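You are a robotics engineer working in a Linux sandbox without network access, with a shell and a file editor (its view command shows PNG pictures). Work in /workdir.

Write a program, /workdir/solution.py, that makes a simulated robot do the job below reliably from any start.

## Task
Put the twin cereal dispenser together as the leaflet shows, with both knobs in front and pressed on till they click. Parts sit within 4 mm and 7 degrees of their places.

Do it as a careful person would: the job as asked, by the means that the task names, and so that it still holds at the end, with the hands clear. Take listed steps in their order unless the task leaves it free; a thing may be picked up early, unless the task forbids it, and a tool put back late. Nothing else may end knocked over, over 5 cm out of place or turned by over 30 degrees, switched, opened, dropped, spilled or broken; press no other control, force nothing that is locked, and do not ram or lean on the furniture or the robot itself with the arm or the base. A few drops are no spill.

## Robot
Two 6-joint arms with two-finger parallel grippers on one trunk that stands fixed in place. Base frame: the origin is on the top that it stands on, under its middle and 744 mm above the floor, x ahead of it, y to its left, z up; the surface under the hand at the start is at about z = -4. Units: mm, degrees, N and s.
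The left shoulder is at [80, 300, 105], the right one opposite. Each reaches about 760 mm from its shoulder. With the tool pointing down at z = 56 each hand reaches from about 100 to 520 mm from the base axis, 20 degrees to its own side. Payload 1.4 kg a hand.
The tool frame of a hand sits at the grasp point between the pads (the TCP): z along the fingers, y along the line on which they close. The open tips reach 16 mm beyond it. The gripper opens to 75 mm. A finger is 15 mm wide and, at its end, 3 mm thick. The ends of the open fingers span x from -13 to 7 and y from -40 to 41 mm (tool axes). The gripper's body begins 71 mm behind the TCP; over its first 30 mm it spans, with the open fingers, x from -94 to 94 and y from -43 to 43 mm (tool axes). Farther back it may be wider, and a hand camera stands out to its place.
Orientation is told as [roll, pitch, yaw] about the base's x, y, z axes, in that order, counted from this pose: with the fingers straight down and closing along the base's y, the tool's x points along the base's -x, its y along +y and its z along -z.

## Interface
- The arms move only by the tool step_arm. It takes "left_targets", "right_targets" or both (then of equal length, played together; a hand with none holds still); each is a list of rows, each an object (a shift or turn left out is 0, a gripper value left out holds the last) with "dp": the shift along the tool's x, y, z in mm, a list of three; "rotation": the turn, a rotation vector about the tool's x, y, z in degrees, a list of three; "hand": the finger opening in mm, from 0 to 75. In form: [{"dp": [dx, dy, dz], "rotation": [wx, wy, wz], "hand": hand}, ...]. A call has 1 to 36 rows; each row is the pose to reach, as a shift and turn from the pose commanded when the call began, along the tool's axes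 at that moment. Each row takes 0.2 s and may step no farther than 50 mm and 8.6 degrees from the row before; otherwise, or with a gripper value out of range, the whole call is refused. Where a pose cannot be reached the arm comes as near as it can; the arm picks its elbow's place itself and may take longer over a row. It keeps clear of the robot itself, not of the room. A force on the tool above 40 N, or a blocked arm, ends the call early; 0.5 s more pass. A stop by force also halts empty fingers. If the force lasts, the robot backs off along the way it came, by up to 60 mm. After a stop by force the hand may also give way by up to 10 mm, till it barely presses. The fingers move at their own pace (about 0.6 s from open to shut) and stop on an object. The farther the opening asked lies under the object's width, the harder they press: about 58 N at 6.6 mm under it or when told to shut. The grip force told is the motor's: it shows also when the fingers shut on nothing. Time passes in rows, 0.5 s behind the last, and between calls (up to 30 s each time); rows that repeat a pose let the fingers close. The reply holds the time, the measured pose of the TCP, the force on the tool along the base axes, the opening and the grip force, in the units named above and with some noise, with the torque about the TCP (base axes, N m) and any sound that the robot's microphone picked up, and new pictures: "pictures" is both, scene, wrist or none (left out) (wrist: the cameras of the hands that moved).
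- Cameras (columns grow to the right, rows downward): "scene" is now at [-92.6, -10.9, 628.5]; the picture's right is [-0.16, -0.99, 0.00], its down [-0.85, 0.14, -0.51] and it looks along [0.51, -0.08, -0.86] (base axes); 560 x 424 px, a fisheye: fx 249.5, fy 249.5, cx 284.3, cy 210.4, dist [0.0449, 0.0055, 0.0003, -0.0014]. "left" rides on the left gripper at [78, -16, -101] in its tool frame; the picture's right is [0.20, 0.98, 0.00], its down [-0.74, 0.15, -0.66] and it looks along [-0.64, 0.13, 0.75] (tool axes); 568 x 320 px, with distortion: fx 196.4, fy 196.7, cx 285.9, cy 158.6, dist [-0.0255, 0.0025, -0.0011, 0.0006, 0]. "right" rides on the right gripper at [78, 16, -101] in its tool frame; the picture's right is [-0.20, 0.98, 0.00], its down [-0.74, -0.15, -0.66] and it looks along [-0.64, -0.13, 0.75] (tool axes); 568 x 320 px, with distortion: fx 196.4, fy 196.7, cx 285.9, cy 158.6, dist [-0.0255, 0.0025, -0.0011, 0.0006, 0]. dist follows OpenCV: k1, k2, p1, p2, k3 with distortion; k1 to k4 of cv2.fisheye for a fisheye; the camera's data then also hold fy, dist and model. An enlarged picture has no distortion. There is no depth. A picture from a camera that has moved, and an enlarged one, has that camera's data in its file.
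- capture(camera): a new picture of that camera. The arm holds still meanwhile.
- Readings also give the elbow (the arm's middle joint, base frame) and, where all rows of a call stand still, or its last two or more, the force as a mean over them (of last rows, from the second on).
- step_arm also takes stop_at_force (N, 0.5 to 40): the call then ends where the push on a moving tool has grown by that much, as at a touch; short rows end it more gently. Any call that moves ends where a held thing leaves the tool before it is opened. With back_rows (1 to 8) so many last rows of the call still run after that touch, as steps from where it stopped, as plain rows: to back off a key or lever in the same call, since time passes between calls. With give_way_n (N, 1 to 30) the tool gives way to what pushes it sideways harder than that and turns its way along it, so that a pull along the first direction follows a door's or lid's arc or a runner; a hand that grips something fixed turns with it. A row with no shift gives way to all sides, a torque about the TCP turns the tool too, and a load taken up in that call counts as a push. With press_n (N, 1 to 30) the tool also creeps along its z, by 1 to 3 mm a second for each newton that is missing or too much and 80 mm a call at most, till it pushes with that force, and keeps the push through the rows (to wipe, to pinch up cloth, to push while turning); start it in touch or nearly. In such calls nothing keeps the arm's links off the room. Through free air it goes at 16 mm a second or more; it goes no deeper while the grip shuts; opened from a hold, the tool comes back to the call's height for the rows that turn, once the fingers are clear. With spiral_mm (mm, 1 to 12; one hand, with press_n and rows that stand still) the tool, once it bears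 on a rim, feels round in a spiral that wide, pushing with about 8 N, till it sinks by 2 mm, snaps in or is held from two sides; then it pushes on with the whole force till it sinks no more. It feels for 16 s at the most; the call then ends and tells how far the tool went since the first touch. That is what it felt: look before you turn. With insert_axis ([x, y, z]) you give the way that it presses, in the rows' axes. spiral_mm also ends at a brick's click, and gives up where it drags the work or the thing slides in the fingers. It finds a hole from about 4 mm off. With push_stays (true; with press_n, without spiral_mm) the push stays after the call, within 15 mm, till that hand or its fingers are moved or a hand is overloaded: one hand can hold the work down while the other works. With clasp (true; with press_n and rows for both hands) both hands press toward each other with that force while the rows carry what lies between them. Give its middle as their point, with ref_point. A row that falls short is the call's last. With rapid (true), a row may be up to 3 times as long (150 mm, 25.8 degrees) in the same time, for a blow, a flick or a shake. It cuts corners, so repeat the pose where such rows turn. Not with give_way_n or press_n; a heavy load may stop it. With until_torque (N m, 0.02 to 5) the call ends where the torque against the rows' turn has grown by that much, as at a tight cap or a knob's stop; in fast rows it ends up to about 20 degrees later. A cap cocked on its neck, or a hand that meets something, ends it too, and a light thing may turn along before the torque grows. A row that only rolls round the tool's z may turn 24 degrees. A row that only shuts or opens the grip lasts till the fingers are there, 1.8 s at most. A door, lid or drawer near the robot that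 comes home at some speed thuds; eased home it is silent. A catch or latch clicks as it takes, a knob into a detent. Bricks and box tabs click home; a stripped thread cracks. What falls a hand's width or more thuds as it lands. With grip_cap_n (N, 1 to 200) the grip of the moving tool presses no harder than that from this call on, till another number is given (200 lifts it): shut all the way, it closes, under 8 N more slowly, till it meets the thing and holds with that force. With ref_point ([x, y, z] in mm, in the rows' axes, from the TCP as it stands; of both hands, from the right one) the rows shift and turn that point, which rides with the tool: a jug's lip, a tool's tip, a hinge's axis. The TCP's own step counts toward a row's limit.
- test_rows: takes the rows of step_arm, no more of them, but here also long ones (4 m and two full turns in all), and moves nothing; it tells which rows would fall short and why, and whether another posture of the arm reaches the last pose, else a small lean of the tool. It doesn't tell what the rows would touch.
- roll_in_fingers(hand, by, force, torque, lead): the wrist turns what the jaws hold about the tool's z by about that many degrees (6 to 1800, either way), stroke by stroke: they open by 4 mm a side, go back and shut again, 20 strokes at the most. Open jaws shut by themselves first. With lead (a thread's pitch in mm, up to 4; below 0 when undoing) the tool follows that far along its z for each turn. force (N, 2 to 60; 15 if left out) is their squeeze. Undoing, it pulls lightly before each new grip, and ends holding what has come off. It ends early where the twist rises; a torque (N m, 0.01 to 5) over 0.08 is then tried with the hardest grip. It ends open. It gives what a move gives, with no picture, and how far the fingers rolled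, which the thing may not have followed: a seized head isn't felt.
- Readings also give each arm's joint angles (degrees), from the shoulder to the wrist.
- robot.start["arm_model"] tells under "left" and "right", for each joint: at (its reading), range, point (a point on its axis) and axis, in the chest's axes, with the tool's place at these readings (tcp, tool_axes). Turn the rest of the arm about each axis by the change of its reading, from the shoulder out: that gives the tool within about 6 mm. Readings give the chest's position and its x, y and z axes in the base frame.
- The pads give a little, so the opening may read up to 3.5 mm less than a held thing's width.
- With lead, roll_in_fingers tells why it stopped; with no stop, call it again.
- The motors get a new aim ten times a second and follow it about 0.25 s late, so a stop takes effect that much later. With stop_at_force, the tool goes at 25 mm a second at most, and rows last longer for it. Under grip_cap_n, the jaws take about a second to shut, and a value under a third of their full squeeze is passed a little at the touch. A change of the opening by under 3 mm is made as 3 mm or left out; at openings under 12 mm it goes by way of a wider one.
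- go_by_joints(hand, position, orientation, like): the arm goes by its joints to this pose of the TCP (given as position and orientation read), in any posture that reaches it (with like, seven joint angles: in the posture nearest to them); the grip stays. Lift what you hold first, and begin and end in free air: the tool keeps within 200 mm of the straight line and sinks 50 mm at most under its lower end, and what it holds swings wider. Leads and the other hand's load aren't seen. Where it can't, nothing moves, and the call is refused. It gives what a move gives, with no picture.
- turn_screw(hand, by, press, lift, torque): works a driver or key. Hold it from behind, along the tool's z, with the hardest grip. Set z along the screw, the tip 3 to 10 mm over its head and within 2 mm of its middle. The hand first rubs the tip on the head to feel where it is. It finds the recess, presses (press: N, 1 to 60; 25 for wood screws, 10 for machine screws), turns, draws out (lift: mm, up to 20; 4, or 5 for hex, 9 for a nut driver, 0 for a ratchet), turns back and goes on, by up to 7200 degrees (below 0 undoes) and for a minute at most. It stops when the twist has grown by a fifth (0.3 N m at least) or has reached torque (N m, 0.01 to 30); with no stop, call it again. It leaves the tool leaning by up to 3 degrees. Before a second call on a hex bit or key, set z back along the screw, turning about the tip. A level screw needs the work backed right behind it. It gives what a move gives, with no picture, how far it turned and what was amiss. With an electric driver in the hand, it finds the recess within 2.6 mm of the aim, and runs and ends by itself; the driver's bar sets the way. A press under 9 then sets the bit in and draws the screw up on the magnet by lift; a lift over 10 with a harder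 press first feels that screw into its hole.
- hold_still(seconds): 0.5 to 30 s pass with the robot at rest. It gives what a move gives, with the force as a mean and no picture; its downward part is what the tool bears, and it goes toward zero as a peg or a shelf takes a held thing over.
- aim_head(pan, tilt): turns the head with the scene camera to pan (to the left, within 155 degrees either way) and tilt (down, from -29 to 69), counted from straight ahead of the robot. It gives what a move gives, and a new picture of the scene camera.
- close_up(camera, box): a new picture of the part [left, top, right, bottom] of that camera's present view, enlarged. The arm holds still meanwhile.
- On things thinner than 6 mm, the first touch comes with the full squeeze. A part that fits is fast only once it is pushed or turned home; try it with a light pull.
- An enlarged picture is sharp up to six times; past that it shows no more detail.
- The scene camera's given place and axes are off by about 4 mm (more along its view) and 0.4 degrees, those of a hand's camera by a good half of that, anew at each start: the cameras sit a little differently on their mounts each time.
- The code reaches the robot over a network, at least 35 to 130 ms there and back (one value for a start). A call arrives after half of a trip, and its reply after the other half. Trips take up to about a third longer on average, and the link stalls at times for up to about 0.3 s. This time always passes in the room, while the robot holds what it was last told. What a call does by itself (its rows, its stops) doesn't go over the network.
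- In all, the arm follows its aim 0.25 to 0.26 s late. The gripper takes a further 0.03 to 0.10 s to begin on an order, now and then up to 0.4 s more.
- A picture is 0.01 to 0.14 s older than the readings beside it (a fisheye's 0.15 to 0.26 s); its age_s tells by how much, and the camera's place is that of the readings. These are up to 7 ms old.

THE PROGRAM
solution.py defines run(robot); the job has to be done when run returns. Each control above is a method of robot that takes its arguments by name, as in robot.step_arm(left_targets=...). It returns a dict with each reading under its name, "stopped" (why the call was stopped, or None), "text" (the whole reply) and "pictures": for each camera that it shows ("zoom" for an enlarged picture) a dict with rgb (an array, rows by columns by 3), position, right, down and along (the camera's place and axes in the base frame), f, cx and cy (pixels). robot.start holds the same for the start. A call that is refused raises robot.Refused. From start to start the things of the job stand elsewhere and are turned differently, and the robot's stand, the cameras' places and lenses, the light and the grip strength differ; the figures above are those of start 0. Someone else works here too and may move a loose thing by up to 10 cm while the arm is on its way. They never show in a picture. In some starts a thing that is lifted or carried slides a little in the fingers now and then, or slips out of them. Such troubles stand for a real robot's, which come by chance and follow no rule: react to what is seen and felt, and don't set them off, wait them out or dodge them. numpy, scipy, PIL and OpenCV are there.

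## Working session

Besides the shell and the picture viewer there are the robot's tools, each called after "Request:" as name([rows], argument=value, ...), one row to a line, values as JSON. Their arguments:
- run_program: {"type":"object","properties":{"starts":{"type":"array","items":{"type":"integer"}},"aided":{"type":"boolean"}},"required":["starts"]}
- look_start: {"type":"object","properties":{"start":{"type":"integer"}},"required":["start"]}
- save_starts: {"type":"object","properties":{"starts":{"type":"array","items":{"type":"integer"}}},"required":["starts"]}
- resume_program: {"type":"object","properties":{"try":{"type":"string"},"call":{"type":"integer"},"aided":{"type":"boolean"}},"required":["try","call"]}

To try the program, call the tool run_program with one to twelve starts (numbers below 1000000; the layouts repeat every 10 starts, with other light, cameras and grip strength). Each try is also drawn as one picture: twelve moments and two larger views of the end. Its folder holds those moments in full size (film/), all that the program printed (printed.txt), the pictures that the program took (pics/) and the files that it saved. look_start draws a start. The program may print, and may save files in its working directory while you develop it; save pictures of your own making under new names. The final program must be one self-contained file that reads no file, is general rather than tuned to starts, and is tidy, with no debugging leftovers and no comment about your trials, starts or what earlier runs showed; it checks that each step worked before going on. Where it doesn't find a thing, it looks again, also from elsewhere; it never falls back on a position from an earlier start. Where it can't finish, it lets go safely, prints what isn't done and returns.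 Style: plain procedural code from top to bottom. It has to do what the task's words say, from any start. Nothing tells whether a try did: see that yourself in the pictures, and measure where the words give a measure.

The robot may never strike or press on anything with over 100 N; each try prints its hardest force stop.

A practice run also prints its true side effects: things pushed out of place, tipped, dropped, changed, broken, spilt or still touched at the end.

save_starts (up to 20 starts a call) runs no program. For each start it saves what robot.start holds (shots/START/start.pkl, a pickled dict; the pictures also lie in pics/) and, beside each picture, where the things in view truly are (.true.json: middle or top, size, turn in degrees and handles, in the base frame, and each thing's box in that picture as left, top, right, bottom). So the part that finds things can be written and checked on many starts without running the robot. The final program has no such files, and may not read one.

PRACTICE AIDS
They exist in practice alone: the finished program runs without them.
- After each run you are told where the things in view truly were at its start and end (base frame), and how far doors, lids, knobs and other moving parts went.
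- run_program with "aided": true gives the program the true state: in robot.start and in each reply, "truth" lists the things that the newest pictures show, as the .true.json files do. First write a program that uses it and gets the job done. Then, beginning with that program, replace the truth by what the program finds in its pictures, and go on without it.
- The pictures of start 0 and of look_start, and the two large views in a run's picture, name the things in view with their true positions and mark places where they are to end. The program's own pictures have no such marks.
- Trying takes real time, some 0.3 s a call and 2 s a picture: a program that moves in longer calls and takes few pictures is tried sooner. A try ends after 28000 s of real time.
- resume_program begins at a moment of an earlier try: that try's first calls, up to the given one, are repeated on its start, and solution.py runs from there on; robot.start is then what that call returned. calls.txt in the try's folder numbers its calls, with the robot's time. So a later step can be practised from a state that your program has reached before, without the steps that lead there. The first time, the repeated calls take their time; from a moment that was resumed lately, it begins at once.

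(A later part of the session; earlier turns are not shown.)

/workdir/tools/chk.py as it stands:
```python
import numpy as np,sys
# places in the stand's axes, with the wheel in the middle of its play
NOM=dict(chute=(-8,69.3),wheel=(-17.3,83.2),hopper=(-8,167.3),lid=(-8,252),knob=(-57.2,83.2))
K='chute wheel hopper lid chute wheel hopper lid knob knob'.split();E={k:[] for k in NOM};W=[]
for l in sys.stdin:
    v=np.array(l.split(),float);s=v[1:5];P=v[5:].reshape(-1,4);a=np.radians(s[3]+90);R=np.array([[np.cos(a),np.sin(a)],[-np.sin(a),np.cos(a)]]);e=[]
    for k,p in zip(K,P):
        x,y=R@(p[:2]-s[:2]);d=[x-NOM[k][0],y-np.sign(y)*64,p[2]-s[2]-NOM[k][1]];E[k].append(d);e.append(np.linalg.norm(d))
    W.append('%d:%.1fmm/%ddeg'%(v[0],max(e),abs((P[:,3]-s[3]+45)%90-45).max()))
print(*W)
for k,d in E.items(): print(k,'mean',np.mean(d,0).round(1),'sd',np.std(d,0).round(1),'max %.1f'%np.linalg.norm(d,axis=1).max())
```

Request:
run_program(starts=[900,901,902,903,904,905,906,907,908,909])

```text
start 900: the program ran to its end; ended at 1043 s after 774 calls; force stops 0; side effects: none; picture: runs/051_start900/film.png
truly, at the start (base frame, mm): dispenser stand middle [381.0, 75.0, 52.0], turned -99.0 degrees; dispenser chute middle [241.0, 307.0, 26.0], turned -138.0 degrees; paddle wheel middle [259.0, 401.0, 16.0], turned -76.0 degrees; cereal hopper middle [442.0, 312.0, 70.0], turned -94.0 degrees; hopper lid middle [459.0, 490.0, 12.0], turned -101.0 degrees; dispenser chute middle [140.0, 16.0, 26.0], turned -61.0 degrees; paddle wheel middle [222.0, -106.0, 16.0], turned -116.0 degrees; cereal hopper middle [389.0, -148.0, 70.0], turned -110.0 degrees; hopper lid middle [394.0, -343.0, 12.0], turned -85.0 degrees; dispenser knob middle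 [306.0, 492.0, 12.0], turned -114.0 degrees; dispenser knob middle [233.0, -220.0, 12.0], turned -130.0 degrees; oatmeal box middle [639.0, -340.0, 80.0], turned -102.0 degrees; oatmeal box middle [609.0, -487.0, 80.0], turned -102.0 degrees; cereal dispenser leaflet middle [694.0, 391.0, 128.0], turned -100.0 degrees
truly, at the end (base frame, mm): dispenser stand middle [382.0, 75.0, 52.0], turned -99.0 degrees; dispenser chute middle [383.0, 140.0, 121.0], turned -99.0 degrees; paddle wheel middle [376.0, 142.0, 135.0], turned -99.0 degrees; cereal hopper middle [383.0, 140.0, 219.0], turned -98.0 degrees; hopper lid middle [383.0, 141.0, 304.0], turned -98.0 degrees; dispenser chute middle [363.0, 13.0, 121.0], turned -99.0 degrees; paddle wheel middle [355.0, 14.0, 135.0], turned -99.0 degrees; cereal hopper middle [363.0, 13.0, 219.0], turned -99.0 degrees; hopper lid middle [363.0, 13.0, 304.0], turned -99.0 degrees; dispenser knob middle [336.0, 148.0, 135.0], turned -99.0 degrees; dispenser knob middle [315.0, 20.0, 135.0], turned -99.0 degrees

start 901: the program ran to its end; ended at 1097 s after 796 calls; force stops 0; side effects: none; picture: runs/051_start901/film.png
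truly, at the start (base frame, mm): dispenser stand middle [370.0, 101.0, 51.0], turned -86.0 degrees; dispenser chute middle [172.0, 202.0, 25.0], turned -105.0 degrees; paddle wheel middle [248.0, 323.0, 15.0], turned -106.0 degrees; cereal hopper middle [398.0, 322.0, 69.0], turned -88.0 degrees; hopper lid middle [380.0, 520.0, 11.0], turned -95.0 degrees; dispenser chute middle [226.0, -50.0, 25.0], turned -79.0 degrees; paddle wheel middle [269.0, -184.0, 15.0], turned -116.0 degrees; cereal hopper middle [451.0, -122.0, 69.0], turned -84.0 degrees; hopper lid middle [517.0, -274.0, 11.0], turned -57.0 degrees; dispenser knob middle [128.0, 442.0, 11.0], turned -88.0 degrees; dispenser knob middle [393.0, -330.0, 11.0], turned -89.0 degrees; cereal dispenser leaflet middle [634.0, 403.0, 127.0], turned -87.0 degrees; oatmeal box middle [733.0, -233.0, 79.0], turned -88.0 degrees; oatmeal box middle [739.0, -383.0, 79.0], turned -88.0 degrees
truly, at the end (base frame, mm): dispenser stand middle [370.0, 101.0, 51.0], turned -86.0 degrees; dispenser chute middle [358.0, 164.0, 120.0], turned -87.0 degrees; paddle wheel middle [350.0, 163.0, 134.0], turned -87.0 degrees; cereal hopper middle [359.0, 164.0, 218.0], turned -87.0 degrees; hopper lid middle [358.0, 164.0, 303.0], turned -87.0 degrees; dispenser chute middle [367.0, 37.0, 120.0], turned -86.0 degrees; paddle wheel middle [357.0, 37.0, 134.0], turned -85.0 degrees; cereal hopper middle [367.0, 38.0, 218.0], turned -86.0 degrees; hopper lid middle [366.0, 38.0, 303.0], turned -86.0 degrees; dispenser knob middle [310.0, 161.0, 134.0], turned -87.0 degrees; dispenser knob middle [317.0, 33.0, 134.0], turned -85.0 degrees
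Trying again: a chute is not where it was.

start 902: the program ran to its end; ended at 1260 s after 1032 calls; force stops 0; side effects: none; picture: runs/051_start902/film.png
truly, at the start (base frame, mm): dispenser stand middle [383.0, 61.0, 56.0], turned -96.0 degrees; dispenser chute middle [233.0, 219.0, 30.0], turned -79.0 degrees; paddle wheel middle [359.0, 329.0, 20.0], turned -69.0 degrees; cereal hopper middle [528.0, 256.0, 74.0], turned -116.0 degrees; hopper lid middle [548.0, 442.0, 16.0], turned -130.0 degrees; dispenser chute middle [189.0, -77.0, 30.0], turned -110.0 degrees; paddle wheel middle [154.0, -149.0, 20.0], turned -103.0 degrees; cereal hopper middle [363.0, -173.0, 74.0], turned -115.0 degrees; hopper lid middle [314.0, -322.0, 16.0], turned -101.0 degrees; dispenser knob middle [350.0, 422.0, 16.0], turned -102.0 degrees; dispenser knob middle [114.0, -204.0, 16.0], turned -94.0 degrees; oatmeal box middle [637.0, -375.0, 84.0], turned -105.0 degrees; oatmeal box middle [598.0, -520.0, 84.0], turned -105.0 degrees; cereal dispenser leaflet middle [741.0, 307.0, 132.0], turned -102.0 degrees
truly, at the end (base frame, mm): dispenser stand middle [383.0, 61.0, 56.0], turned -96.0 degrees; dispenser chute middle [382.0, 125.0, 125.0], turned -97.0 degrees; paddle wheel middle [373.0, 126.0, 139.0], turned -97.0 degrees; cereal hopper middle [383.0, 125.0, 223.0], turned -97.0 degrees; hopper lid middle [383.0, 126.0, 308.0], turned -97.0 degrees; dispenser chute middle [368.0, -1.0, 125.0], turned -97.0 degrees; paddle wheel middle [359.0, -1.0, 139.0], turned -95.0 degrees; cereal hopper middle [368.0, -2.0, 223.0], turned 173.0 degrees; hopper lid middle [368.0, -1.0, 308.0], turned -97.0 degrees; dispenser knob middle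 [333.0, 131.0, 139.0], turned -97.0 degrees; dispenser knob middle [320.0, 3.0, 139.0], turned -95.0 degrees
Trying again: the hopper is not to be seen at its seat.
Trying again: the left arm stopped: out of reach.
Trying again: the left arm stopped: out of reach.
Trying again: the left arm stopped: out of reach.
Trying again: the left arm stopped: out of reach.
Trying again: the left arm stopped: out of reach.
Trying again: the left arm stopped: stopped in row 3 (left hand): the held thing left the tool; the commanded pose is now the measured one.

start 903: the program ran to its end; ended at 1126 s after 842 calls; force stops 0; side effects: none; picture: runs/051_start903/film.png
truly, at the start (base frame, mm): dispenser stand middle [412.0, 86.0, 50.0], turned -93.0 degrees; dispenser chute middle [219.0, 258.0, 25.0], turned -70.0 degrees; paddle wheel middle [206.0, 374.0, 15.0], turned -62.0 degrees; cereal hopper middle [429.0, 328.0, 69.0], turned -81.0 degrees; hopper lid middle [411.0, 514.0, 10.0], turned -100.0 degrees; dispenser chute middle [185.0, -42.0, 25.0], turned -92.0 degrees; paddle wheel middle [247.0, -131.0, 15.0], turned -61.0 degrees; cereal hopper middle [390.0, -141.0, 69.0], turned -97.0 degrees; hopper lid middle [440.0, -295.0, 10.0], turned -115.0 degrees; dispenser knob middle [315.0, 370.0, 10.0], turned -84.0 degrees; dispenser knob middle [319.0, -311.0, 10.0], turned -67.0 degrees; oatmeal box middle [704.0, -270.0, 79.0], turned -91.0 degrees; oatmeal box middle [702.0, -420.0, 79.0], turned -91.0 degrees; cereal dispenser leaflet middle [657.0, 467.0, 127.0], turned -94.0 degrees
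truly, at the end (base frame, mm): dispenser stand middle [412.0, 86.0, 50.0], turned -93.0 degrees; dispenser chute middle [408.0, 151.0, 120.0], turned -93.0 degrees; paddle wheel middle [398.0, 152.0, 134.0], turned -93.0 degrees; cereal hopper middle [408.0, 151.0, 218.0], turned -93.0 degrees; hopper lid middle [408.0, 152.0, 302.0], turned -93.0 degrees; dispenser chute middle [401.0, 23.0, 120.0], turned -92.0 degrees; paddle wheel middle [393.0, 24.0, 134.0], turned -91.0 degrees; cereal hopper middle [401.0, 24.0, 218.0], turned -92.0 degrees; hopper lid middle [402.0, 23.0, 302.0], turned -92.0 degrees; dispenser knob middle [358.0, 154.0, 134.0], turned -93.0 degrees; dispenser knob middle [353.0, 25.0, 134.0], turned -91.0 degrees
Trying again: a chute is not where it was.

start 904: the simulator could not run this start; take another

start 905: the program ran to its end; ended at 1739 s after 1172 calls; force stops 0; side effects: none; picture: runs/051_start905/film.png
truly, at the start (base frame, mm): dispenser stand middle [399.0, 96.0, 56.0], turned -77.0 degrees; dispenser chute middle [170.0, 224.0, 31.0], turned -108.0 degrees; paddle wheel middle [203.0, 334.0, 20.0], turned -88.0 degrees; cereal hopper middle [390.0, 318.0, 75.0], turned -73.0 degrees; hopper lid middle [359.0, 466.0, 16.0], turned -59.0 degrees; dispenser chute middle [246.0, -1.0, 31.0], turned -104.0 degrees; paddle wheel middle [243.0, -167.0, 20.0], turned -64.0 degrees; cereal hopper middle [450.0, -134.0, 75.0], turned -77.0 degrees; hopper lid middle [529.0, -263.0, 16.0], turned -74.0 degrees; dispenser knob middle [182.0, 461.0, 16.0], turned -92.0 degrees; dispenser knob middle [265.0, -244.0, 16.0], turned -79.0 degrees; cereal dispenser leaflet middle [580.0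, 472.0, 132.0], turned -77.0 degrees; oatmeal box middle [763.0, -218.0, 85.0], turned -81.0 degrees; oatmeal box middle [787.0, -366.0, 85.0], turned -81.0 degrees
truly, at the end (base frame, mm): dispenser stand middle [464.0, 90.0, 56.0], turned -77.0 degrees; dispenser chute middle [441.0, 151.0, 126.0], turned -77.0 degrees; paddle wheel middle [433.0, 149.0, 139.0], turned -78.0 degrees; cereal hopper middle [441.0, 152.0, 224.0], turned -77.0 degrees; hopper lid middle [359.0, 466.0, 16.0], turned -59.0 degrees; dispenser chute middle [471.0, 26.0, 126.0], turned -77.0 degrees; paddle wheel middle [463.0, 24.0, 139.0], turned -76.0 degrees; cereal hopper middle [471.0, 26.0, 224.0], turned -77.0 degrees; hopper lid middle [373.0, -298.0, 16.0], turned -88.0 degrees; dispenser knob middle [394.0, 141.0, 139.0], turned -78.0 degrees; dispenser knob middle [424.0, 14.0, 139.0], turned -76.0 degrees
Looking again: the stand is not where it was.
Not done: the lids, as a lid could not be seated.

start 906: the program ran to its end; ended at 973 s after 736 calls; force stops 0; side effects: none; picture: runs/051_start906/film.png
truly, at the start (base frame, mm): dispenser stand middle [410.0, 60.0, 50.0], turned -103.0 degrees; dispenser chute middle [289.0, 212.0, 25.0], turned -133.0 degrees; paddle wheel middle [229.0, 370.0, 15.0], turned -110.0 degrees; cereal hopper middle [465.0, 280.0, 69.0], turned -95.0 degrees; hopper lid middle [524.0, 464.0, 10.0], turned -108.0 degrees; dispenser chute middle [186.0, -85.0, 25.0], turned -55.0 degrees; paddle wheel middle [281.0, -162.0, 15.0], turned -124.0 degrees; cereal hopper middle [430.0, -169.0, 69.0], turned -110.0 degrees; hopper lid middle [339.0, -338.0, 10.0], turned -78.0 degrees; dispenser knob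 middle [381.0, 493.0, 10.0], turned -105.0 degrees; dispenser knob middle [173.0, -264.0, 10.0], turned -98.0 degrees; oatmeal box middle [668.0, -346.0, 79.0], turned -101.0 degrees; oatmeal box middle [639.0, -493.0, 79.0], turned -101.0 degrees; cereal dispenser leaflet middle [700.0, 330.0, 127.0], turned -103.0 degrees
truly, at the end (base frame, mm): dispenser stand middle [410.0, 60.0, 50.0], turned -103.0 degrees; dispenser chute middle [417.0, 123.0, 120.0], turned -103.0 degrees; paddle wheel middle [408.0, 125.0, 134.0], turned -104.0 degrees; cereal hopper middle [417.0, 124.0, 218.0], turned -103.0 degrees; hopper lid middle [418.0, 124.0, 302.0], turned -103.0 degrees; dispenser chute middle [387.0, -1.0, 120.0], turned -103.0 degrees; paddle wheel middle [378.0, 2.0, 134.0], turned -102.0 degrees; cereal hopper middle [388.0, 0.0, 218.0], turned -103.0 degrees; hopper lid middle [387.0, 0.0, 302.0], turned -103.0 degrees; dispenser knob middle [369.0, 135.0, 134.0], turned -104.0 degrees; dispenser knob middle [339.0, 10.0, 134.0], turned -102.0 degrees

start 907: the program ran to its end; ended at 1143 s after 793 calls; force stops 0; side effects: none; picture: runs/051_start907/film.png
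truly, at the start (base frame, mm): dispenser stand middle [382.0, 61.0, 54.0], turned -104.0 degrees; dispenser chute middle [201.0, 240.0, 28.0], turned -132.0 degrees; paddle wheel middle [318.0, 347.0, 18.0], turned -98.0 degrees; cereal hopper middle [446.0, 271.0, 72.0], turned -103.0 degrees; hopper lid middle [475.0, 455.0, 14.0], turned -111.0 degrees; dispenser chute middle [230.0, -123.0, 28.0], turned -50.0 degrees; paddle wheel middle [211.0, -215.0, 18.0], turned -84.0 degrees; cereal hopper middle [430.0, -174.0, 72.0], turned -109.0 degrees; hopper lid middle [394.0, -357.0, 14.0], turned -122.0 degrees; dispenser knob middle [368.0, 426.0, 14.0], turned -92.0 degrees; dispenser knob middle [224.0, -306.0, 14.0], turned -125.0 degrees; oatmeal box middle [666.0, -344.0, 82.0], turned -99.0 degrees; oatmeal box middle [643.0, -492.0, 82.0], turned -99.0 degrees
truly, at the end (base frame, mm): dispenser stand middle [382.0, 61.0, 54.0], turned -104.0 degrees; dispenser chute middle [390.0, 125.0, 123.0], turned -105.0 degrees; paddle wheel middle [383.0, 127.0, 137.0], turned -106.0 degrees; cereal hopper middle [391.0, 125.0, 221.0], turned -105.0 degrees; hopper lid middle [392.0, 125.0, 306.0], turned -105.0 degrees; dispenser chute middle [359.0, 2.0, 123.0], turned -104.0 degrees; paddle wheel middle [349.0, 4.0, 137.0], turned -103.0 degrees; cereal hopper middle [359.0, 2.0, 221.0], turned -104.0 degrees; hopper lid middle [359.0, 2.0, 306.0], turned -104.0 degrees; dispenser knob middle [345.0, 138.0, 137.0], turned -106.0 degrees; dispenser knob middle [310.0, 12.0, 137.0], turned -103.0 degrees
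Trying again: a chute is not where it was.

start 908: the program ran to its end; ended at 1045 s after 977 calls; force stops 0; side effects: none; picture: runs/051_start908/film.png
truly, at the start (base frame, mm): dispenser stand middle [380.0, 36.0, 56.0], turned -100.0 degrees; dispenser chute middle [357.0, 251.0, 30.0], turned -123.0 degrees; paddle wheel middle [225.0, 333.0, 20.0], turned -94.0 degrees; cereal hopper middle [497.0, 258.0, 74.0], turned -111.0 degrees; hopper lid middle [533.0, 425.0, 16.0], turned -94.0 degrees; dispenser chute middle [323.0, -166.0, 30.0], turned -121.0 degrees; paddle wheel middle [138.0, -113.0, 20.0], turned -115.0 degrees; cereal hopper middle [463.0, -211.0, 74.0], turned -108.0 degrees; hopper lid middle [286.0, -360.0, 16.0], turned -132.0 degrees; dispenser knob middle [425.0, 466.0, 15.0], turned -68.0 degrees; dispenser knob middle [233.0, -224.0, 15.0], turned -77.0 degrees; oatmeal box middle [623.0, -393.0, 84.0], turned -105.0 degrees; oatmeal box middle [584.0, -538.0, 84.0], turned -105.0 degrees
truly, at the end (base frame, mm): dispenser stand middle [380.0, 36.0, 56.0], turned -100.0 degrees; dispenser chute middle [384.0, 101.0, 125.0], turned -100.0 degrees; paddle wheel middle [375.0, 102.0, 139.0], turned -101.0 degrees; cereal hopper middle [385.0, 101.0, 223.0], turned -100.0 degrees; hopper lid middle [385.0, 102.0, 308.0], turned -100.0 degrees; dispenser chute middle [360.0, -25.0, 125.0], turned -100.0 degrees; paddle wheel middle [353.0, -23.0, 139.0], turned -100.0 degrees; cereal hopper middle [361.0, -25.0, 223.0], turned -100.0 degrees; hopper lid middle [361.0, -24.0, 308.0], turned -100.0 degrees; dispenser knob middle [336.0, 110.0, 139.0], turned -101.0 degrees; dispenser knob middle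 [314.0, -17.0, 139.0], turned -100.0 degrees

start 909: the program ran to its end; ended at 1150 s after 960 calls; force stops 0; side effects: none; picture: runs/051_start909/film.png
truly, at the start (base frame, mm): dispenser stand middle [391.0, 188.0, 55.0], turned -86.0 degrees; dispenser chute middle [161.0, 310.0, 29.0], turned -84.0 degrees; paddle wheel middle [223.0, 415.0, 19.0], turned -69.0 degrees; cereal hopper middle [377.0, 408.0, 73.0], turned -78.0 degrees; hopper lid middle [364.0, 608.0, 15.0], turned -128.0 degrees; dispenser chute middle [127.0, 39.0, 29.0], turned -61.0 degrees; paddle wheel middle [192.0, -97.0, 19.0], turned -89.0 degrees; cereal hopper middle [387.0, -34.0, 73.0], turned -85.0 degrees; hopper lid middle [365.0, -169.0, 15.0], turned -91.0 degrees; dispenser knob middle [188.0, 527.0, 15.0], turned -56.0 degrees; dispenser knob middle [266.0, -185.0, 15.0], turned -67.0 degrees; oatmeal box middle [694.0, -302.0, 83.0], turned -87.0 degrees; oatmeal box middle [685.0, -152.0, 83.0], turned -87.0 degrees; cereal dispenser leaflet middle [589.0, 461.0, 131.0], turned -81.0 degrees
truly, at the end (base frame, mm): dispenser stand middle [391.0, 188.0, 55.0], turned -86.0 degrees; dispenser chute middle [378.0, 251.0, 124.0], turned -87.0 degrees; paddle wheel middle [369.0, 251.0, 138.0], turned -88.0 degrees; cereal hopper middle [378.0, 252.0, 222.0], turned -87.0 degrees; hopper lid middle [379.0, 252.0, 307.0], turned -87.0 degrees; dispenser chute middle [387.0, 124.0, 124.0], turned -85.0 degrees; paddle wheel middle [379.0, 122.0, 138.0], turned -85.0 degrees; cereal hopper middle [388.0, 124.0, 222.0], turned -85.0 degrees; hopper lid middle [388.0, 125.0, 307.0], turned -85.0 degrees; dispenser knob middle [329.0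, 250.0, 138.0], turned -88.0 degrees; dispenser knob middle [339.0, 119.0, 138.0], turned -85.0 degrees
Trying again: a chute is not where it was.
```

```bash
cd /workdir && cat > /tmp/ends051.txt <<'E'
900 382 75 52 -99 383 140 121 -99 376 142 135 -99 383 140 219 -98 383 141 304 -98 363 13 121 -99 355 14 135 -99 363 13 219 -99 363 13 304 -99 336 148 135 -99 315 20 135 -99
901 370 101 51 -86 358 164 120 -87 350 163 134 -87 359 164 218 -87 358 164 303 -87 367 37 120 -86 357 37 134 -85 367 38 218 -86 366 38 303 -86 310 161 134 -87 317 33 134 -85
902 383 61 56 -96 382 125 125 -97 373 126 139 -97 383 125 223 -97 383 126 308 -97 368 -1 125 -97 359 -1 139 -95 368 -2 223 173 368 -1 308 -97 333 131 139 -97 320 3 139 -95
903 412 86 50 -93 408 151 120 -93 398 152 134 -93 408 151 218 -93 408 152 302 -93 401 23 120 -92 393 24 134 -91 401 24 218 -92 402 23 302 -92 358 154 134 -93 353 25 134 -91
906 410 60 50 -103 417 123 120 -103 408 125 134 -104 417 124 218 -103 418 124 302 -103 387 -1 120 -103 378 2 134 -102 388 0 218 -103 387 0 302 -103 369 135 134 -104 339 10 134 -102
907 382 61 54 -104 390 125 123 -105 383 127 137 -106 391 125 221 -105 392 125 306 -105 359 2 123 -104 349 4 137 -103 359 2 221 -104 359 2 306 -104 345 138 137 -106 310 12 137 -103
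908 380 36 56 -100 384 101 125 -100 375 102 139 -101 385 101 223 -100 385 102 308 -100 360 -25 125 -100 353 -23 139 -100 361 -25 223 -100 361 -24 308 -100 336 110 139 -101 314 -17 139 -100
909 391 188 55 -86 378 251 124 -87 369 251 138 -88 378 252 222 -87 379 252 307 -87 387 124 124 -85 379 122 138 -85 388 124 222 -85 388 125 307 -85 329 250 138 -88 339 119 138 -85
E
python3 tools/chk.py < /tmp/ends051.txt; cat src/c_parts.py
```

```text
900:1.9mm/1deg 901:1.8mm/1deg 902:1.4mm/1deg 903:2.1mm/2deg 906:1.6mm/1deg 907:3.2mm/2deg 908:2.4mm/1deg 909:2.2mm/2deg
chute mean [-0.1  0.2 -0. ] sd [0.6 0.6 0.4] max 1.4
wheel mean [0.5 0.2 0. ] sd [0.9 0.8 0.4] max 2.3
hopper mean [ 0.3  0.5 -0.1] sd [0.8 0.6 0.4] max 1.9
lid mean [0.3 0.9 0. ] sd [1.  0.7 0. ] max 2.4
knob mean [0.4 0.2 0. ] sd [0.9 0.9 0.4] max 3.2

# ---------------------------------------------------------------- the parts

ROUND = ('wheel', 'knob')
SHELVES = (12.0, 113.0)
HOLES = ((-8.0, 64.5), (-8.0, -64.5))


def stand_bodies():
    (x, y), half, plate = HOLES[0], 24.4, (106, 113)
    bars = [box((x - half, x + half), ys, plate) for ys in ((-126, -y - half), (half - y, y - half), (y + half, 126))]
    return bars + [box((-50.6, x - half), (-126, 126), plate), box((x + half, 75), (-126, 126), plate),
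                   box((63, 75), (-124.3, 124.3), (12, 106)), box((-80, 80), (-135, 135), (0, 12))]


def chute_bodies():
    outline = ((5.7, 18.5), (25.9, 18.5), (25.9, 62), (9, 62), (5.7, 55))
    cheek = np.array([[x, y, z] for x in (25.6, 29) for y, z in outline])
    half = [box((-29, 29), (25.9, 29), (18.5, 62)), box((25.6, 29), (-5.7, 5.7), (18.5, 40.2)),
            cheek, cheek * [1, -1, 1]]
    return [body for one in half for body in around(one, 2)] + around(box((-22.9, 20), (20, 22.9), (0, 18.5)), 4)


def wheel_bodies():
    shaft = along_x(ring(3.6, -51.3), ring(5.05, -49.8), ring(5.05, 32.65))
    return around(box((-23.3, 23.3), (3, 22.8), (-1.4, 1.4)), 6, (1, 0, 0)) + [shaft]


def knob_bodies():
    angles = np.radians([-30, -10, 0, 10, 30])
    lobe = [[x, r * np.cos(a), r * np.sin(a)] for x, radius in ((-12, 17.2), (-10, 19.2), (12, 19.2))
            for a, r in zip(angles, radius - 1.85 * (1 - np.cos(6 * angles)))]
    return around(np.array(lobe + [[-12, -4, 0], [12, -4, 0]]), 6, (1, 0, 0))


def hopper_shape():
    """Clear walls, through which the throat and the coloured band at the top show."""
    funnel = np.vstack([rounded_square(55.3, 5.4, 149.8), rounded_square(55, 5.3, 49.6), rounded_square(32.4, 2, 12.3)])
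    collar = np.vstack([rounded_square(32.4, 2, 0), rounded_square(32.4, 2, 12.3)])
    band = around(box((53, 54), (-50, 50), (141.5, 149.3)), 4)
    loops = [rounded_square(55.3, 5.4, 140.9), rounded_square(25.9, 5.4, 8.6)]
    return make_shape([funnel, collar] + band, 4, (0, 1), loops)


def lid_bodies():
    return [np.vstack([rounded_square(56, 6.8, 7), rounded_square(56, 6.8, 10), rounded_square(54, 4.8, 12)]),
            np.vstack([rounded_square(50, 4, 0), rounded_square(50, 4, 7)]),
            np.vstack([ring(12.8, 12), ring(12.8, 31), ring(10.8, 33)])]


def resting_poses(kind, tilts):
    """The part upright and tilted in these ways, on the table and with its middle over the origin."""
    surfaces = [(SHAPES[kind]['surface'] @ rot(tilt).T, tilt) for tilt in [(0, 0, 0)] + tilts]
    return [pose([*-surface.mean(0)[:2], -surface[:, 2].min()], tilt) for surface, tilt in surfaces]


def turns(count, axis):
    return np.array([pose(turn=np.multiply(axis, 360 * k / count)) for k in range(count)])


SHAPES = {'stand': make_shape(stand_bodies(), 6), 'chute': make_shape(chute_bodies(), 3),
          'wheel': make_shape(wheel_bodies(), 3), 'hopper': hopper_shape(), 'lid': make_shape(lid_bodies(), 4),
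          'knob': make_shape(knob_bodies(), 2, (), [along_x(ring(5.6, 12, 16))] * 2)}
TUMBLES = {'chute': [(0, 90, 0), (90, 0, 0), (180, 0, 0)], 'knob': [(0, 90, 0), (0, -90, 0)],
           'hopper': [(0, 90, 0), (180, 0, 0)]}
RESTS = {kind: resting_poses(kind, TUMBLES.get(kind, [])) for kind in SHAPES}
LEANING_HOPPER = resting_poses('hopper', [(0, tilt, 0) for tilt in (33, 48, 63, 77)])[1:]
SYMMETRIES = {'stand': turns(1, (0, 0, 1)), 'chute': turns(2, (0, 0, 1)), 'wheel': turns(6, (1, 0, 0)),
              'knob': turns(6, (1, 0, 0)), 'hopper': turns(4, (0, 0, 1)), 'lid': turns(4, (0, 0, 1))}
```

View /workdir/runs/051_start905/film.png

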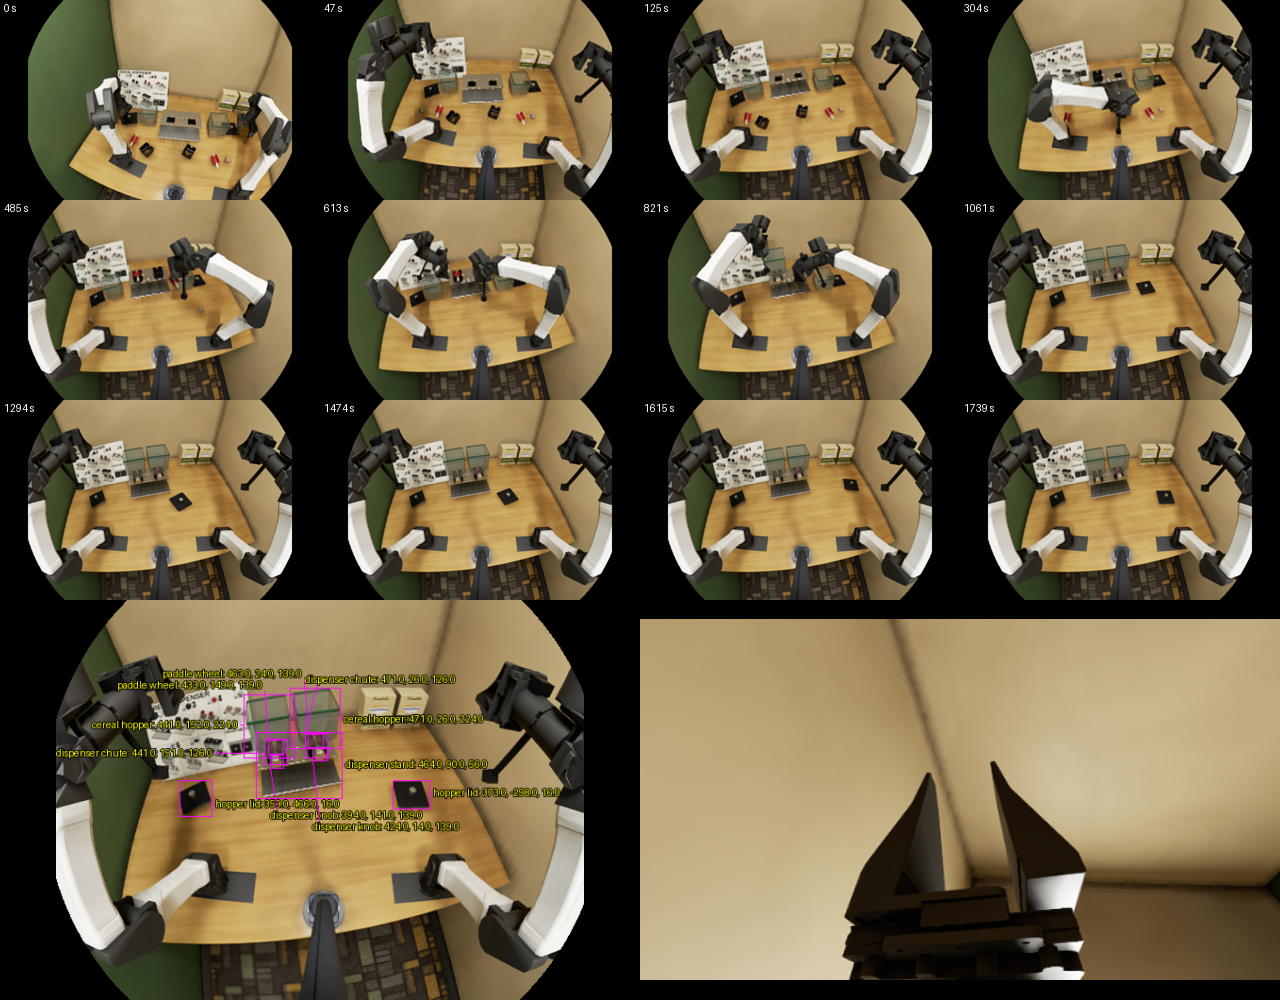

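```bash
cd /workdir && cat src/h_plan.py
```

```text
# ---------------------------------------------------------------- planning

FAR = 40.0
STAND_OFF = 45.0
LIFT = 30.0
JOINT_MARGIN = 6.0
SEATS = {'chute': ('stand', [(x, y, 95) for x, y in HOLES]), 'wheel': ('chute', [(0, 0, 45.25)]),
         'knob': ('wheel', [(-47, 0, 0)]), 'hopper': ('chute', [(0, 0, 54)]), 'lid': ('hopper', [(0, 0, 143)])}
SEAT_DEPTH = {'chute': 18.5, 'wheel': 37.0, 'knob': 16.5, 'hopper': 8.0, 'lid': 7.0}
# Ways to hold a part: its width, the point that the fingers aim at, how far their tips pass
# that point along x and z, the tool's headings, and its least and greatest lean.
GRIPS = {'chute': [(58, (0, 0, 42), (8, 0, 6), (0, 90), (-180, 179))]
         + [(3.3, (-14, y, 56), (0, 0, 8), (0, 90), (-10, 11)) for y in (-27.4, 27.4)],
         'wheel': [(25, (0, 0, 18.5), (11, 0, 11), (0, 180), (-15, 58))],
         'knob': [(38.4, (0, 0, 0), (3, 0, 7), (0, 180), (-180, 179)), (24, (0, 0, 0), (5, 0, 5), (90, 270), (-30, 29)),
                  (44.0, (1, 0, 0), (3, 0, 7), (150, 210, 330, 390), (-40, 41))],
         'hopper': [(3.5, (0, y, 144), (14, 0, 14), (0,), (-15, 64)) for y in (-53.5, 53.5)]
         + [(3.4, (0, y, 144), (0, 0, 6), (0,), (-32.5, -16)) for y in (-53.5, 53.5)]
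         + [(64.8, (0, 0, 4), (-12, 0, 4), (0,), (-232.5, -89))],
         'lid': [(25.6, (0, 0, 27), (7, 0, 7), (0, -30, 30), (-15, 58))]}
USUAL_LEAN = {'chute': 25, 'wheel': 25, 'knob': 45, 'hopper': 45, 'lid': 45}


def transformed(poses, points):
    return points @ poses[..., :3, :3].swapaxes(-1, -2) + poses[..., None, :3, 3]


def distance_to(shape, poses, points):
    """Least distance, up to FAR, of each set of points from a shape at one pose or at one pose each."""
    local = transformed(np.linalg.inv(poses), points)
    near = ((local > shape['corners'].min(0) - FAR) & (local < shape['corners'].max(0) + FAR)).all(-1)
    distance = np.full(near.shape, FAR)
    distance[near] = -depth_in(shape['solids'], local[near])
    return distance.min(-1)


def clearances(job, arm, postures, gap, spared=None):
    """For each posture, how near the arm and its load come to the table, to the arm itself and to each other thing."""
    links = link_poses(arm['side'], np.atleast_2d(postures))
    parts = [arm['hand']['shape']['surface']]
    parts += [finger['shape']['surface'] + [0, sign * gap / 2, 0] for finger, sign in zip(arm['fingers'], (1, -1))]
    if arm['load'] is not None and arm['load'] is not spared:
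        parts.append(apply(arm['load']['T'], arm['load']['shape']['surface']))
    hand = transformed(links[:, 6], np.vstack(parts))
    points = np.concatenate([hand] + [transformed(links[:, k], arm['links'][k]['shape']['surface']) for k in (2, 3)], 1)
    distances = [points[..., 2].min(1)] + [distance_to(arm['links'][k]['shape'], links[:, k], hand) - 8 for k in (0, 1)]
    low, high = points.min(1) - FAR, points.max(1) + FAR
    for frame in job['things'] + job['fixtures'] + limbs(job['arms'][OTHER[arm['side']]]):
        corners = extent(frame, 0)
        near = ((corners.max(0) > low) & (corners.min(0) < high)).all(1)
        distances.append(np.full(len(links), FAR))
        if near.any() and frame is not spared and frame is not arm['load']:
            distances[-1][near] = distance_to(frame['shape'], where(frame), points[near])
    return np.transpose(distances)


def steps(start, goal, size):
    return np.linspace(start, goal, 2 + int(norm(goal - start) / size))[1:]


def steps_along(route, size):
    return np.vstack([steps(a, b, size) for a, b in zip(route, route[1:])])


def shortened(route, is_free, margin):
    """Leaves out the corners of a route, or pulls them in, as far as the way stays free."""
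    for share in (0.6, 0.4, 0.25):
        for k in range(len(route) - 2, 0, -1):
            before, corner, after = route[k - 1:k + 2]
            if is_free(before, after, margin):
                del route[k]
                continue
            nearest = min(steps(before, after, 5), key=lambda posture: norm(posture - corner))
            corner = corner + share * (nearest - corner)
            if is_free(before, corner, margin) and is_free(corner, after, margin):
                route[k] = corner
    return route


def find_route(job, arm, goal):
    """Postures that lead to the goal and, but for the very ends, keep as clear of things as can be; or None."""
    ends = np.array([arm['posture'], goal])
    at_ends, least_room = clearances(job, arm, ends, arm['gap']), min(0, joint_room(ends).min() - 1)

    def is_free(a, b, margin):
        postures = steps(a, b, margin / 6)
        from_ends = norm(postures[:, None] - ends, axis=2, keepdims=True)
        needed = np.minimum(margin, (np.minimum(at_ends, 15) - 3 + margin / 30 * from_ends).min(1))
        thirds = (slice(k, None, 3) for k in range(min(3, len(postures))))
        return joint_room(postures).min() > least_room and all(
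            (clearances(job, arm, postures[third], arm['gap']) > needed[third]).all() for third in thirds)

    trees = [[[end]] for end in ends]
    for margin, attempt in itertools.product((25, 18, 12, 8), range(300)):
        if attempt == 0 and is_free(*ends, margin):
            return steps(*ends, 3)
        grown, other = trees[attempt % 2], trees[1 - attempt % 2]
        branch = grown[job['dice'].integers(len(grown))]
        via = job['dice'].uniform(0, 0.8) * (ends.mean(0) - branch[-1]) + job['dice'].normal([0, -15, -8, 0, 0, 0], 16)
        via = branch[-1] + job['dice'].uniform(0.1, 1) * via
        if joint_room(via) > JOINT_MARGIN and abs(via[4]) < 70 and is_free(branch[-1], via, margin):
            grown.append(branch + [via])
            for partner in sorted(other, key=lambda path: len(path) + norm(path[-1] - via) / 20)[:3]:
                if is_free(via, partner[-1], margin):
                    route = (grown[-1] + partner[::-1])[::-1 if attempt % 2 else 1]
                    return steps_along(shortened(route, is_free, margin), 3)
    return None


def effort(job, arm, route):
    """Grows with how far and how high a route carries the hand, and with how near it comes to things."""
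    nearness = np.maximum(0, 25 - clearances(job, arm, route, arm['gap']).min(1))
    return (forward(arm['side'], route)[:, 2, 3] + 12 * nearness).sum()


def is_assembled(job, thing):
    return any(frame is job['stand'] for frame in lineage(thing))


def free_seats(job, kind):
    """Seats that wait for a part of this kind, as frames on the part that takes it."""
    holder_kind, spots = SEATS[kind]
    seats = [make_frame(pose(spot, [-rotvec(holder['T'])[0] if kind == 'knob' else 0, 0, 0]), holder)
             for holder in job['things'] if holder['kind'] == holder_kind and is_assembled(job, holder)
             for spot in spots]
    fitted = [where(thing)[:3, 3] for thing in job['things'] if thing['kind'] == kind and is_assembled(job, thing)]
    return [seat for seat in seats if all(norm(where(seat)[:3, 3] - spot) > 40 for spot in fitted)]


def off_seat(kind, seat, distance):
    """The part's pose so far before its seat: in front of it for a knob, else above."""
    return where(seat) @ pose([-distance, 0, 0] if kind == 'knob' else [0, 0, distance])


def grasps(kind):
    """Tool poses on a part in its own axes, each with its width and with how unusual it is."""
    for width, aim, beyond, headings, leans in GRIPS[kind]:
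        for heading, lean in itertools.product(headings, np.arange(*leans, 2.5)):
            way = rot([0, -lean, 0]) @ [0, 0, -1]
            tool = tool_pose(aim + beyond * way / abs(way).max(), 0, lean) @ pose([0, 0, -15])
            oddness = abs(lean - USUAL_LEAN[kind]) + max(0, heading - 30) + abs(width - GRIPS[kind][0][0])
            yield pose(turn=[0, 0, heading]) @ tool, width, oddness


GRASPS = {kind: [np.array(column) for column in zip(*grasps(kind))] for kind in GRIPS}


def backed_off(tools, distance, part, widths):
    """Tool poses drawn back along the fingers and upwards, or out of the part's mouth if they are astride its wall."""
    out = (0.2 if part['parent'] else 1.5) * np.where(np.less(widths, 4)[..., None], where(part)[:3, 2], [0, 0, 1])
    closing, ahead = tools[..., :3, 1], tools[..., :3, 2]
    way = out - ahead - (out * closing).sum(-1, keepdims=True) * closing
    result = tools.copy()
    result[..., :3, 3] += distance * way / norm(way, axis=-1, keepdims=True)
    return result


def ways_to_hold(job, arm, kind, seat):
    """For each grasp of a part at a seat or on a spot: the postures there and next to it, and a merit."""
    tools, widths, oddness = GRASPS[kind]
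    at = where(seat) @ tools
    before = off_seat(kind, seat, SEAT_DEPTH[kind] + 20) @ tools if seat['parent'] else pose([0, 0, LIFT]) @ at
    postures = joints_for(arm['side'], np.stack([at, backed_off(at, STAND_OFF, seat, widths), before], axis=1))
    room = np.minimum(motor_room(arm, postures) + [2, 6, 6], 78 - abs(postures[..., 4])).min(1)
    lowest = transformed(at, np.vstack([limb['shape']['corners'] for limb in limbs(arm)[4:]]))[..., 2].min(1)
    merit = np.minimum(room, 14) - 0.01 * abs(postures[:, 0, 4:]).sum(1) - (0.15 if seat['parent'] else 0.01) * oddness
    turn = inv(job['stand']['T']) @ where(seat)
    turned_round = kind not in ROUND and turn[2, 2] > 0.9 and abs(bearing(turn[:, 0])) > 180 / len(SYMMETRIES[kind])
    merit += seat.get('worth', 0) - 10 * turned_round
    for posture in job['tried']:
        merit -= 4 * (norm(postures[:, 0] - posture, axis=1) < 12)
    usable = (room > JOINT_MARGIN - 1) & (lowest > 3.5) & (oddness < (45 if seat['parent'] else np.inf))
    return {'arm': arm, 'seat': seat, 'postures': postures, 'merit': np.where(usable, merit, -np.inf),
            'free': {}, 'refusals': {}}


def free_room(job, thing, end, k):
    """How much room the open hand has with grasp k at one end of a part's way."""
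    if k not in end['free']:
        gap = min(75, GRASPS[thing['kind']][1][k] + 16)
        allowance = 6 if end['seat']['parent'] else 0
        end['free'][k] = clearances(job, end['arm'], end['postures'][k], gap, thing).min() + allowance
    return end['free'][k]


def refusals_at(job, end, k):
    if k not in end['refusals']:
        end['refusals'][k] = refusals(job, end['arm'], end['postures'][k])
    return end['refusals'][k]


def starts_at(job, kind, T):
    return [ways_to_hold(job, arm, kind, make_frame(T @ turn))
            for arm in job['arms'].values() for turn in SYMMETRIES[kind]]


def plan_transfer(job, thing, origin, ends):
    """The arm, grasp and end that leave most room at both ends of a part's way, or None."""
    kind, best = thing['kind'], None
    pairs = [(start, end) for start in starts_at(job, kind, origin) for end in ends if start['arm'] is end['arm']]
    merits = np.array([start['merit'] + end['merit'] - 14 for start, end in pairs])
    for pair, k in np.argwhere(np.isfinite(merits))[np.argsort(-merits[np.isfinite(merits)])]:
        (start, end), merit = pairs[pair], merits[pair, k]
        if best and merit <= best['merit'] + 0.5:
            break
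        if any(free_room(job, thing, one, k) < 3.5 for one in (start, end)):
            continue
        merit -= max(0, (7 if kind in ROUND else 14) - min(start['free'][k], end['free'][k]))
        for one in (start, end):
            if merit > (best['merit'] if best else -np.inf):
                merit -= refusals_at(job, one, k) if refusals_at(job, one, k) < 12 else np.inf
        if merit > (best['merit'] if best else -np.inf):
            best = {'merit': merit, 'thing': thing, 'arm': end['arm'], 'grasp': k,
                    'origin': start['seat']['T'], 'postures': start['postures'][k], 'seat': end['seat']}
    return best


def ends_at(job, kind, seat):
    return [ways_to_hold(job, arm, kind, seat) for arm in job['arms'].values()]


def free_spots(job, thing):
    """Random poses in which a part can rest on the table, well away from everything else."""
    rests = RESTS[thing['kind']]
    others = [frame for frame in job['things'] + job['fixtures'] if frame is not thing]
    for x, y, heading in job['dice'].uniform((140, -380, -180), (500, 500, 180), (4000, 3)):
        T = pose([x, y, 0], [0, 0, heading]) @ rests[job['dice'].integers(len(rests) + 1) % len(rests)]
        surface = apply(T, thing['shape']['surface'])
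        if all(distance_to(other['shape'], where(other), surface) > 38 for other in others):
            yield make_frame(T)


def plan_next_move(job, thing, seat):
    """Takes a part straight to its seat if that goes well, else to a spot from which fewer moves lead there, or any."""
    ends, spots = ends_at(job, thing['kind'], seat), free_spots(job, thing)
    for good_enough in (5, -3, -11, -20, -40, -60):
        plan = plan_transfer(job, thing, thing['T'], ends)
        if plan and plan['merit'] > good_enough:
            return plan
        stops = [(spot, plan_transfer(job, thing, spot['T'], ends)) for spot in itertools.islice(spots, 90)]
        for spot, onward in stops:
            if onward:
                ends += ends_at(job, thing['kind'], dict(spot, worth=onward['merit'] - 18))
    for spot in itertools.islice(spots, 400):
        ends += ends_at(job, thing['kind'], dict(spot, worth=-80))
    return plan_transfer(job, thing, thing['T'], ends)


def strokes_against(job, arm, thing):
    """Random level ways, as tool poses, along which the shut fingers meet a part and nothing else."""
    surface, finger = apply(thing['T'], thing['shape']['surface']), arm['fingers'][0]['shape']['surface'][::4]
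    for heading, aside, lean in job['dice'].uniform((-180, -70, -20), (180, 70, 60), (2500, 3)):
        way, aim = rot([0, 0, heading])[:, 0], (middle(thing) + 3 * job['dice'].choice(surface)) / 4
        tool = tool_pose(aim, bearing(aim - BASE[arm['side']]) + aside, lean) @ pose([0, 0, -15])
        tools = np.linspace(pose(-200 * way), pose(100 * way), 31) @ tool
        touch = np.argmax(distance_to(thing['shape'], thing['T'], transformed(tools, finger)) < 0)
        tools = tools[touch - 3:touch + job['dice'].integers(4, 10)]
        postures = joints_for(arm['side'], tools)
        if touch >= 3 and joint_room(postures).min() > JOINT_MARGIN and abs(postures[:, 4]).max() < 70:
            if clearances(job, arm, postures[0], 0).min() > 12 and clearances(job, arm, postures, 0, thing).min() > 12:
                yield tools


def plan_shove(job, thing):
    """An arm and a stroke that push or rake a part into free room, at best to where it can be gripped; or None."""
    surface, options = apply(thing['T'], thing['shape']['surface']), []
    others = [frame for frame in job['things'] + job['fixtures'] if frame is not thing]
    for arm in job['arms'].values():
        for tools in itertools.islice(strokes_against(job, arm, thing), 120):
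            shifts = (tools[2:] - tools[2])[:, :3, 3]
            room = np.array([distance_to(other['shape'], where(other), surface + shifts[:, None]) for other in others])
            if (room > np.minimum(room[:, :1] - 2, 8)).all():
                holds = (k for start in starts_at(job, thing['kind'], pose(shifts[-1]) @ thing['T'])
                         for k in np.flatnonzero(np.isfinite(start['merit'])) if free_room(job, thing, start, k) > 5)
                merit = 25 * len(list(itertools.islice(holds, 6))) + room[:, -1].sum() + len(tools)
                options.append((merit - 0.3 * abs(middle(thing)[0] + shifts[-1, 0] - 300), arm, tools[[0, -1]]))
    for _, arm, stroke in sorted(options, key=lambda option: -option[0]):
        if not refusals(job, arm, joints_for(arm['side'], stroke)):
            return arm, inv(thing['T']) @ stroke
    return None


def spot_for_load(job, arm):
    """A free spot on which the hand can put its load down, at best so that it can go on from there to a seat."""
    thing, options = arm['load'], []
    seated = ends_at(job, thing['kind'], free_seats(job, thing['kind'])[0])
    for spot in free_spots(job, thing):
        end, k = ways_to_hold(job, arm, thing['kind'], spot), thing['grasp']
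        if np.isfinite(end['merit'][k]) and free_room(job, thing, end, k) > 3.5 and not refusals_at(job, end, k):
            onward = plan_transfer(job, thing, spot['T'], seated)
            options.append((end['merit'][k] + (onward['merit'] if onward else -20), spot['T']))
        if len(options) > 15:
            break
    if not options:
        raise Setback(f"there is no room to put the {thing['kind']} down")
    return max(options, key=lambda option: option[0])[1]
```

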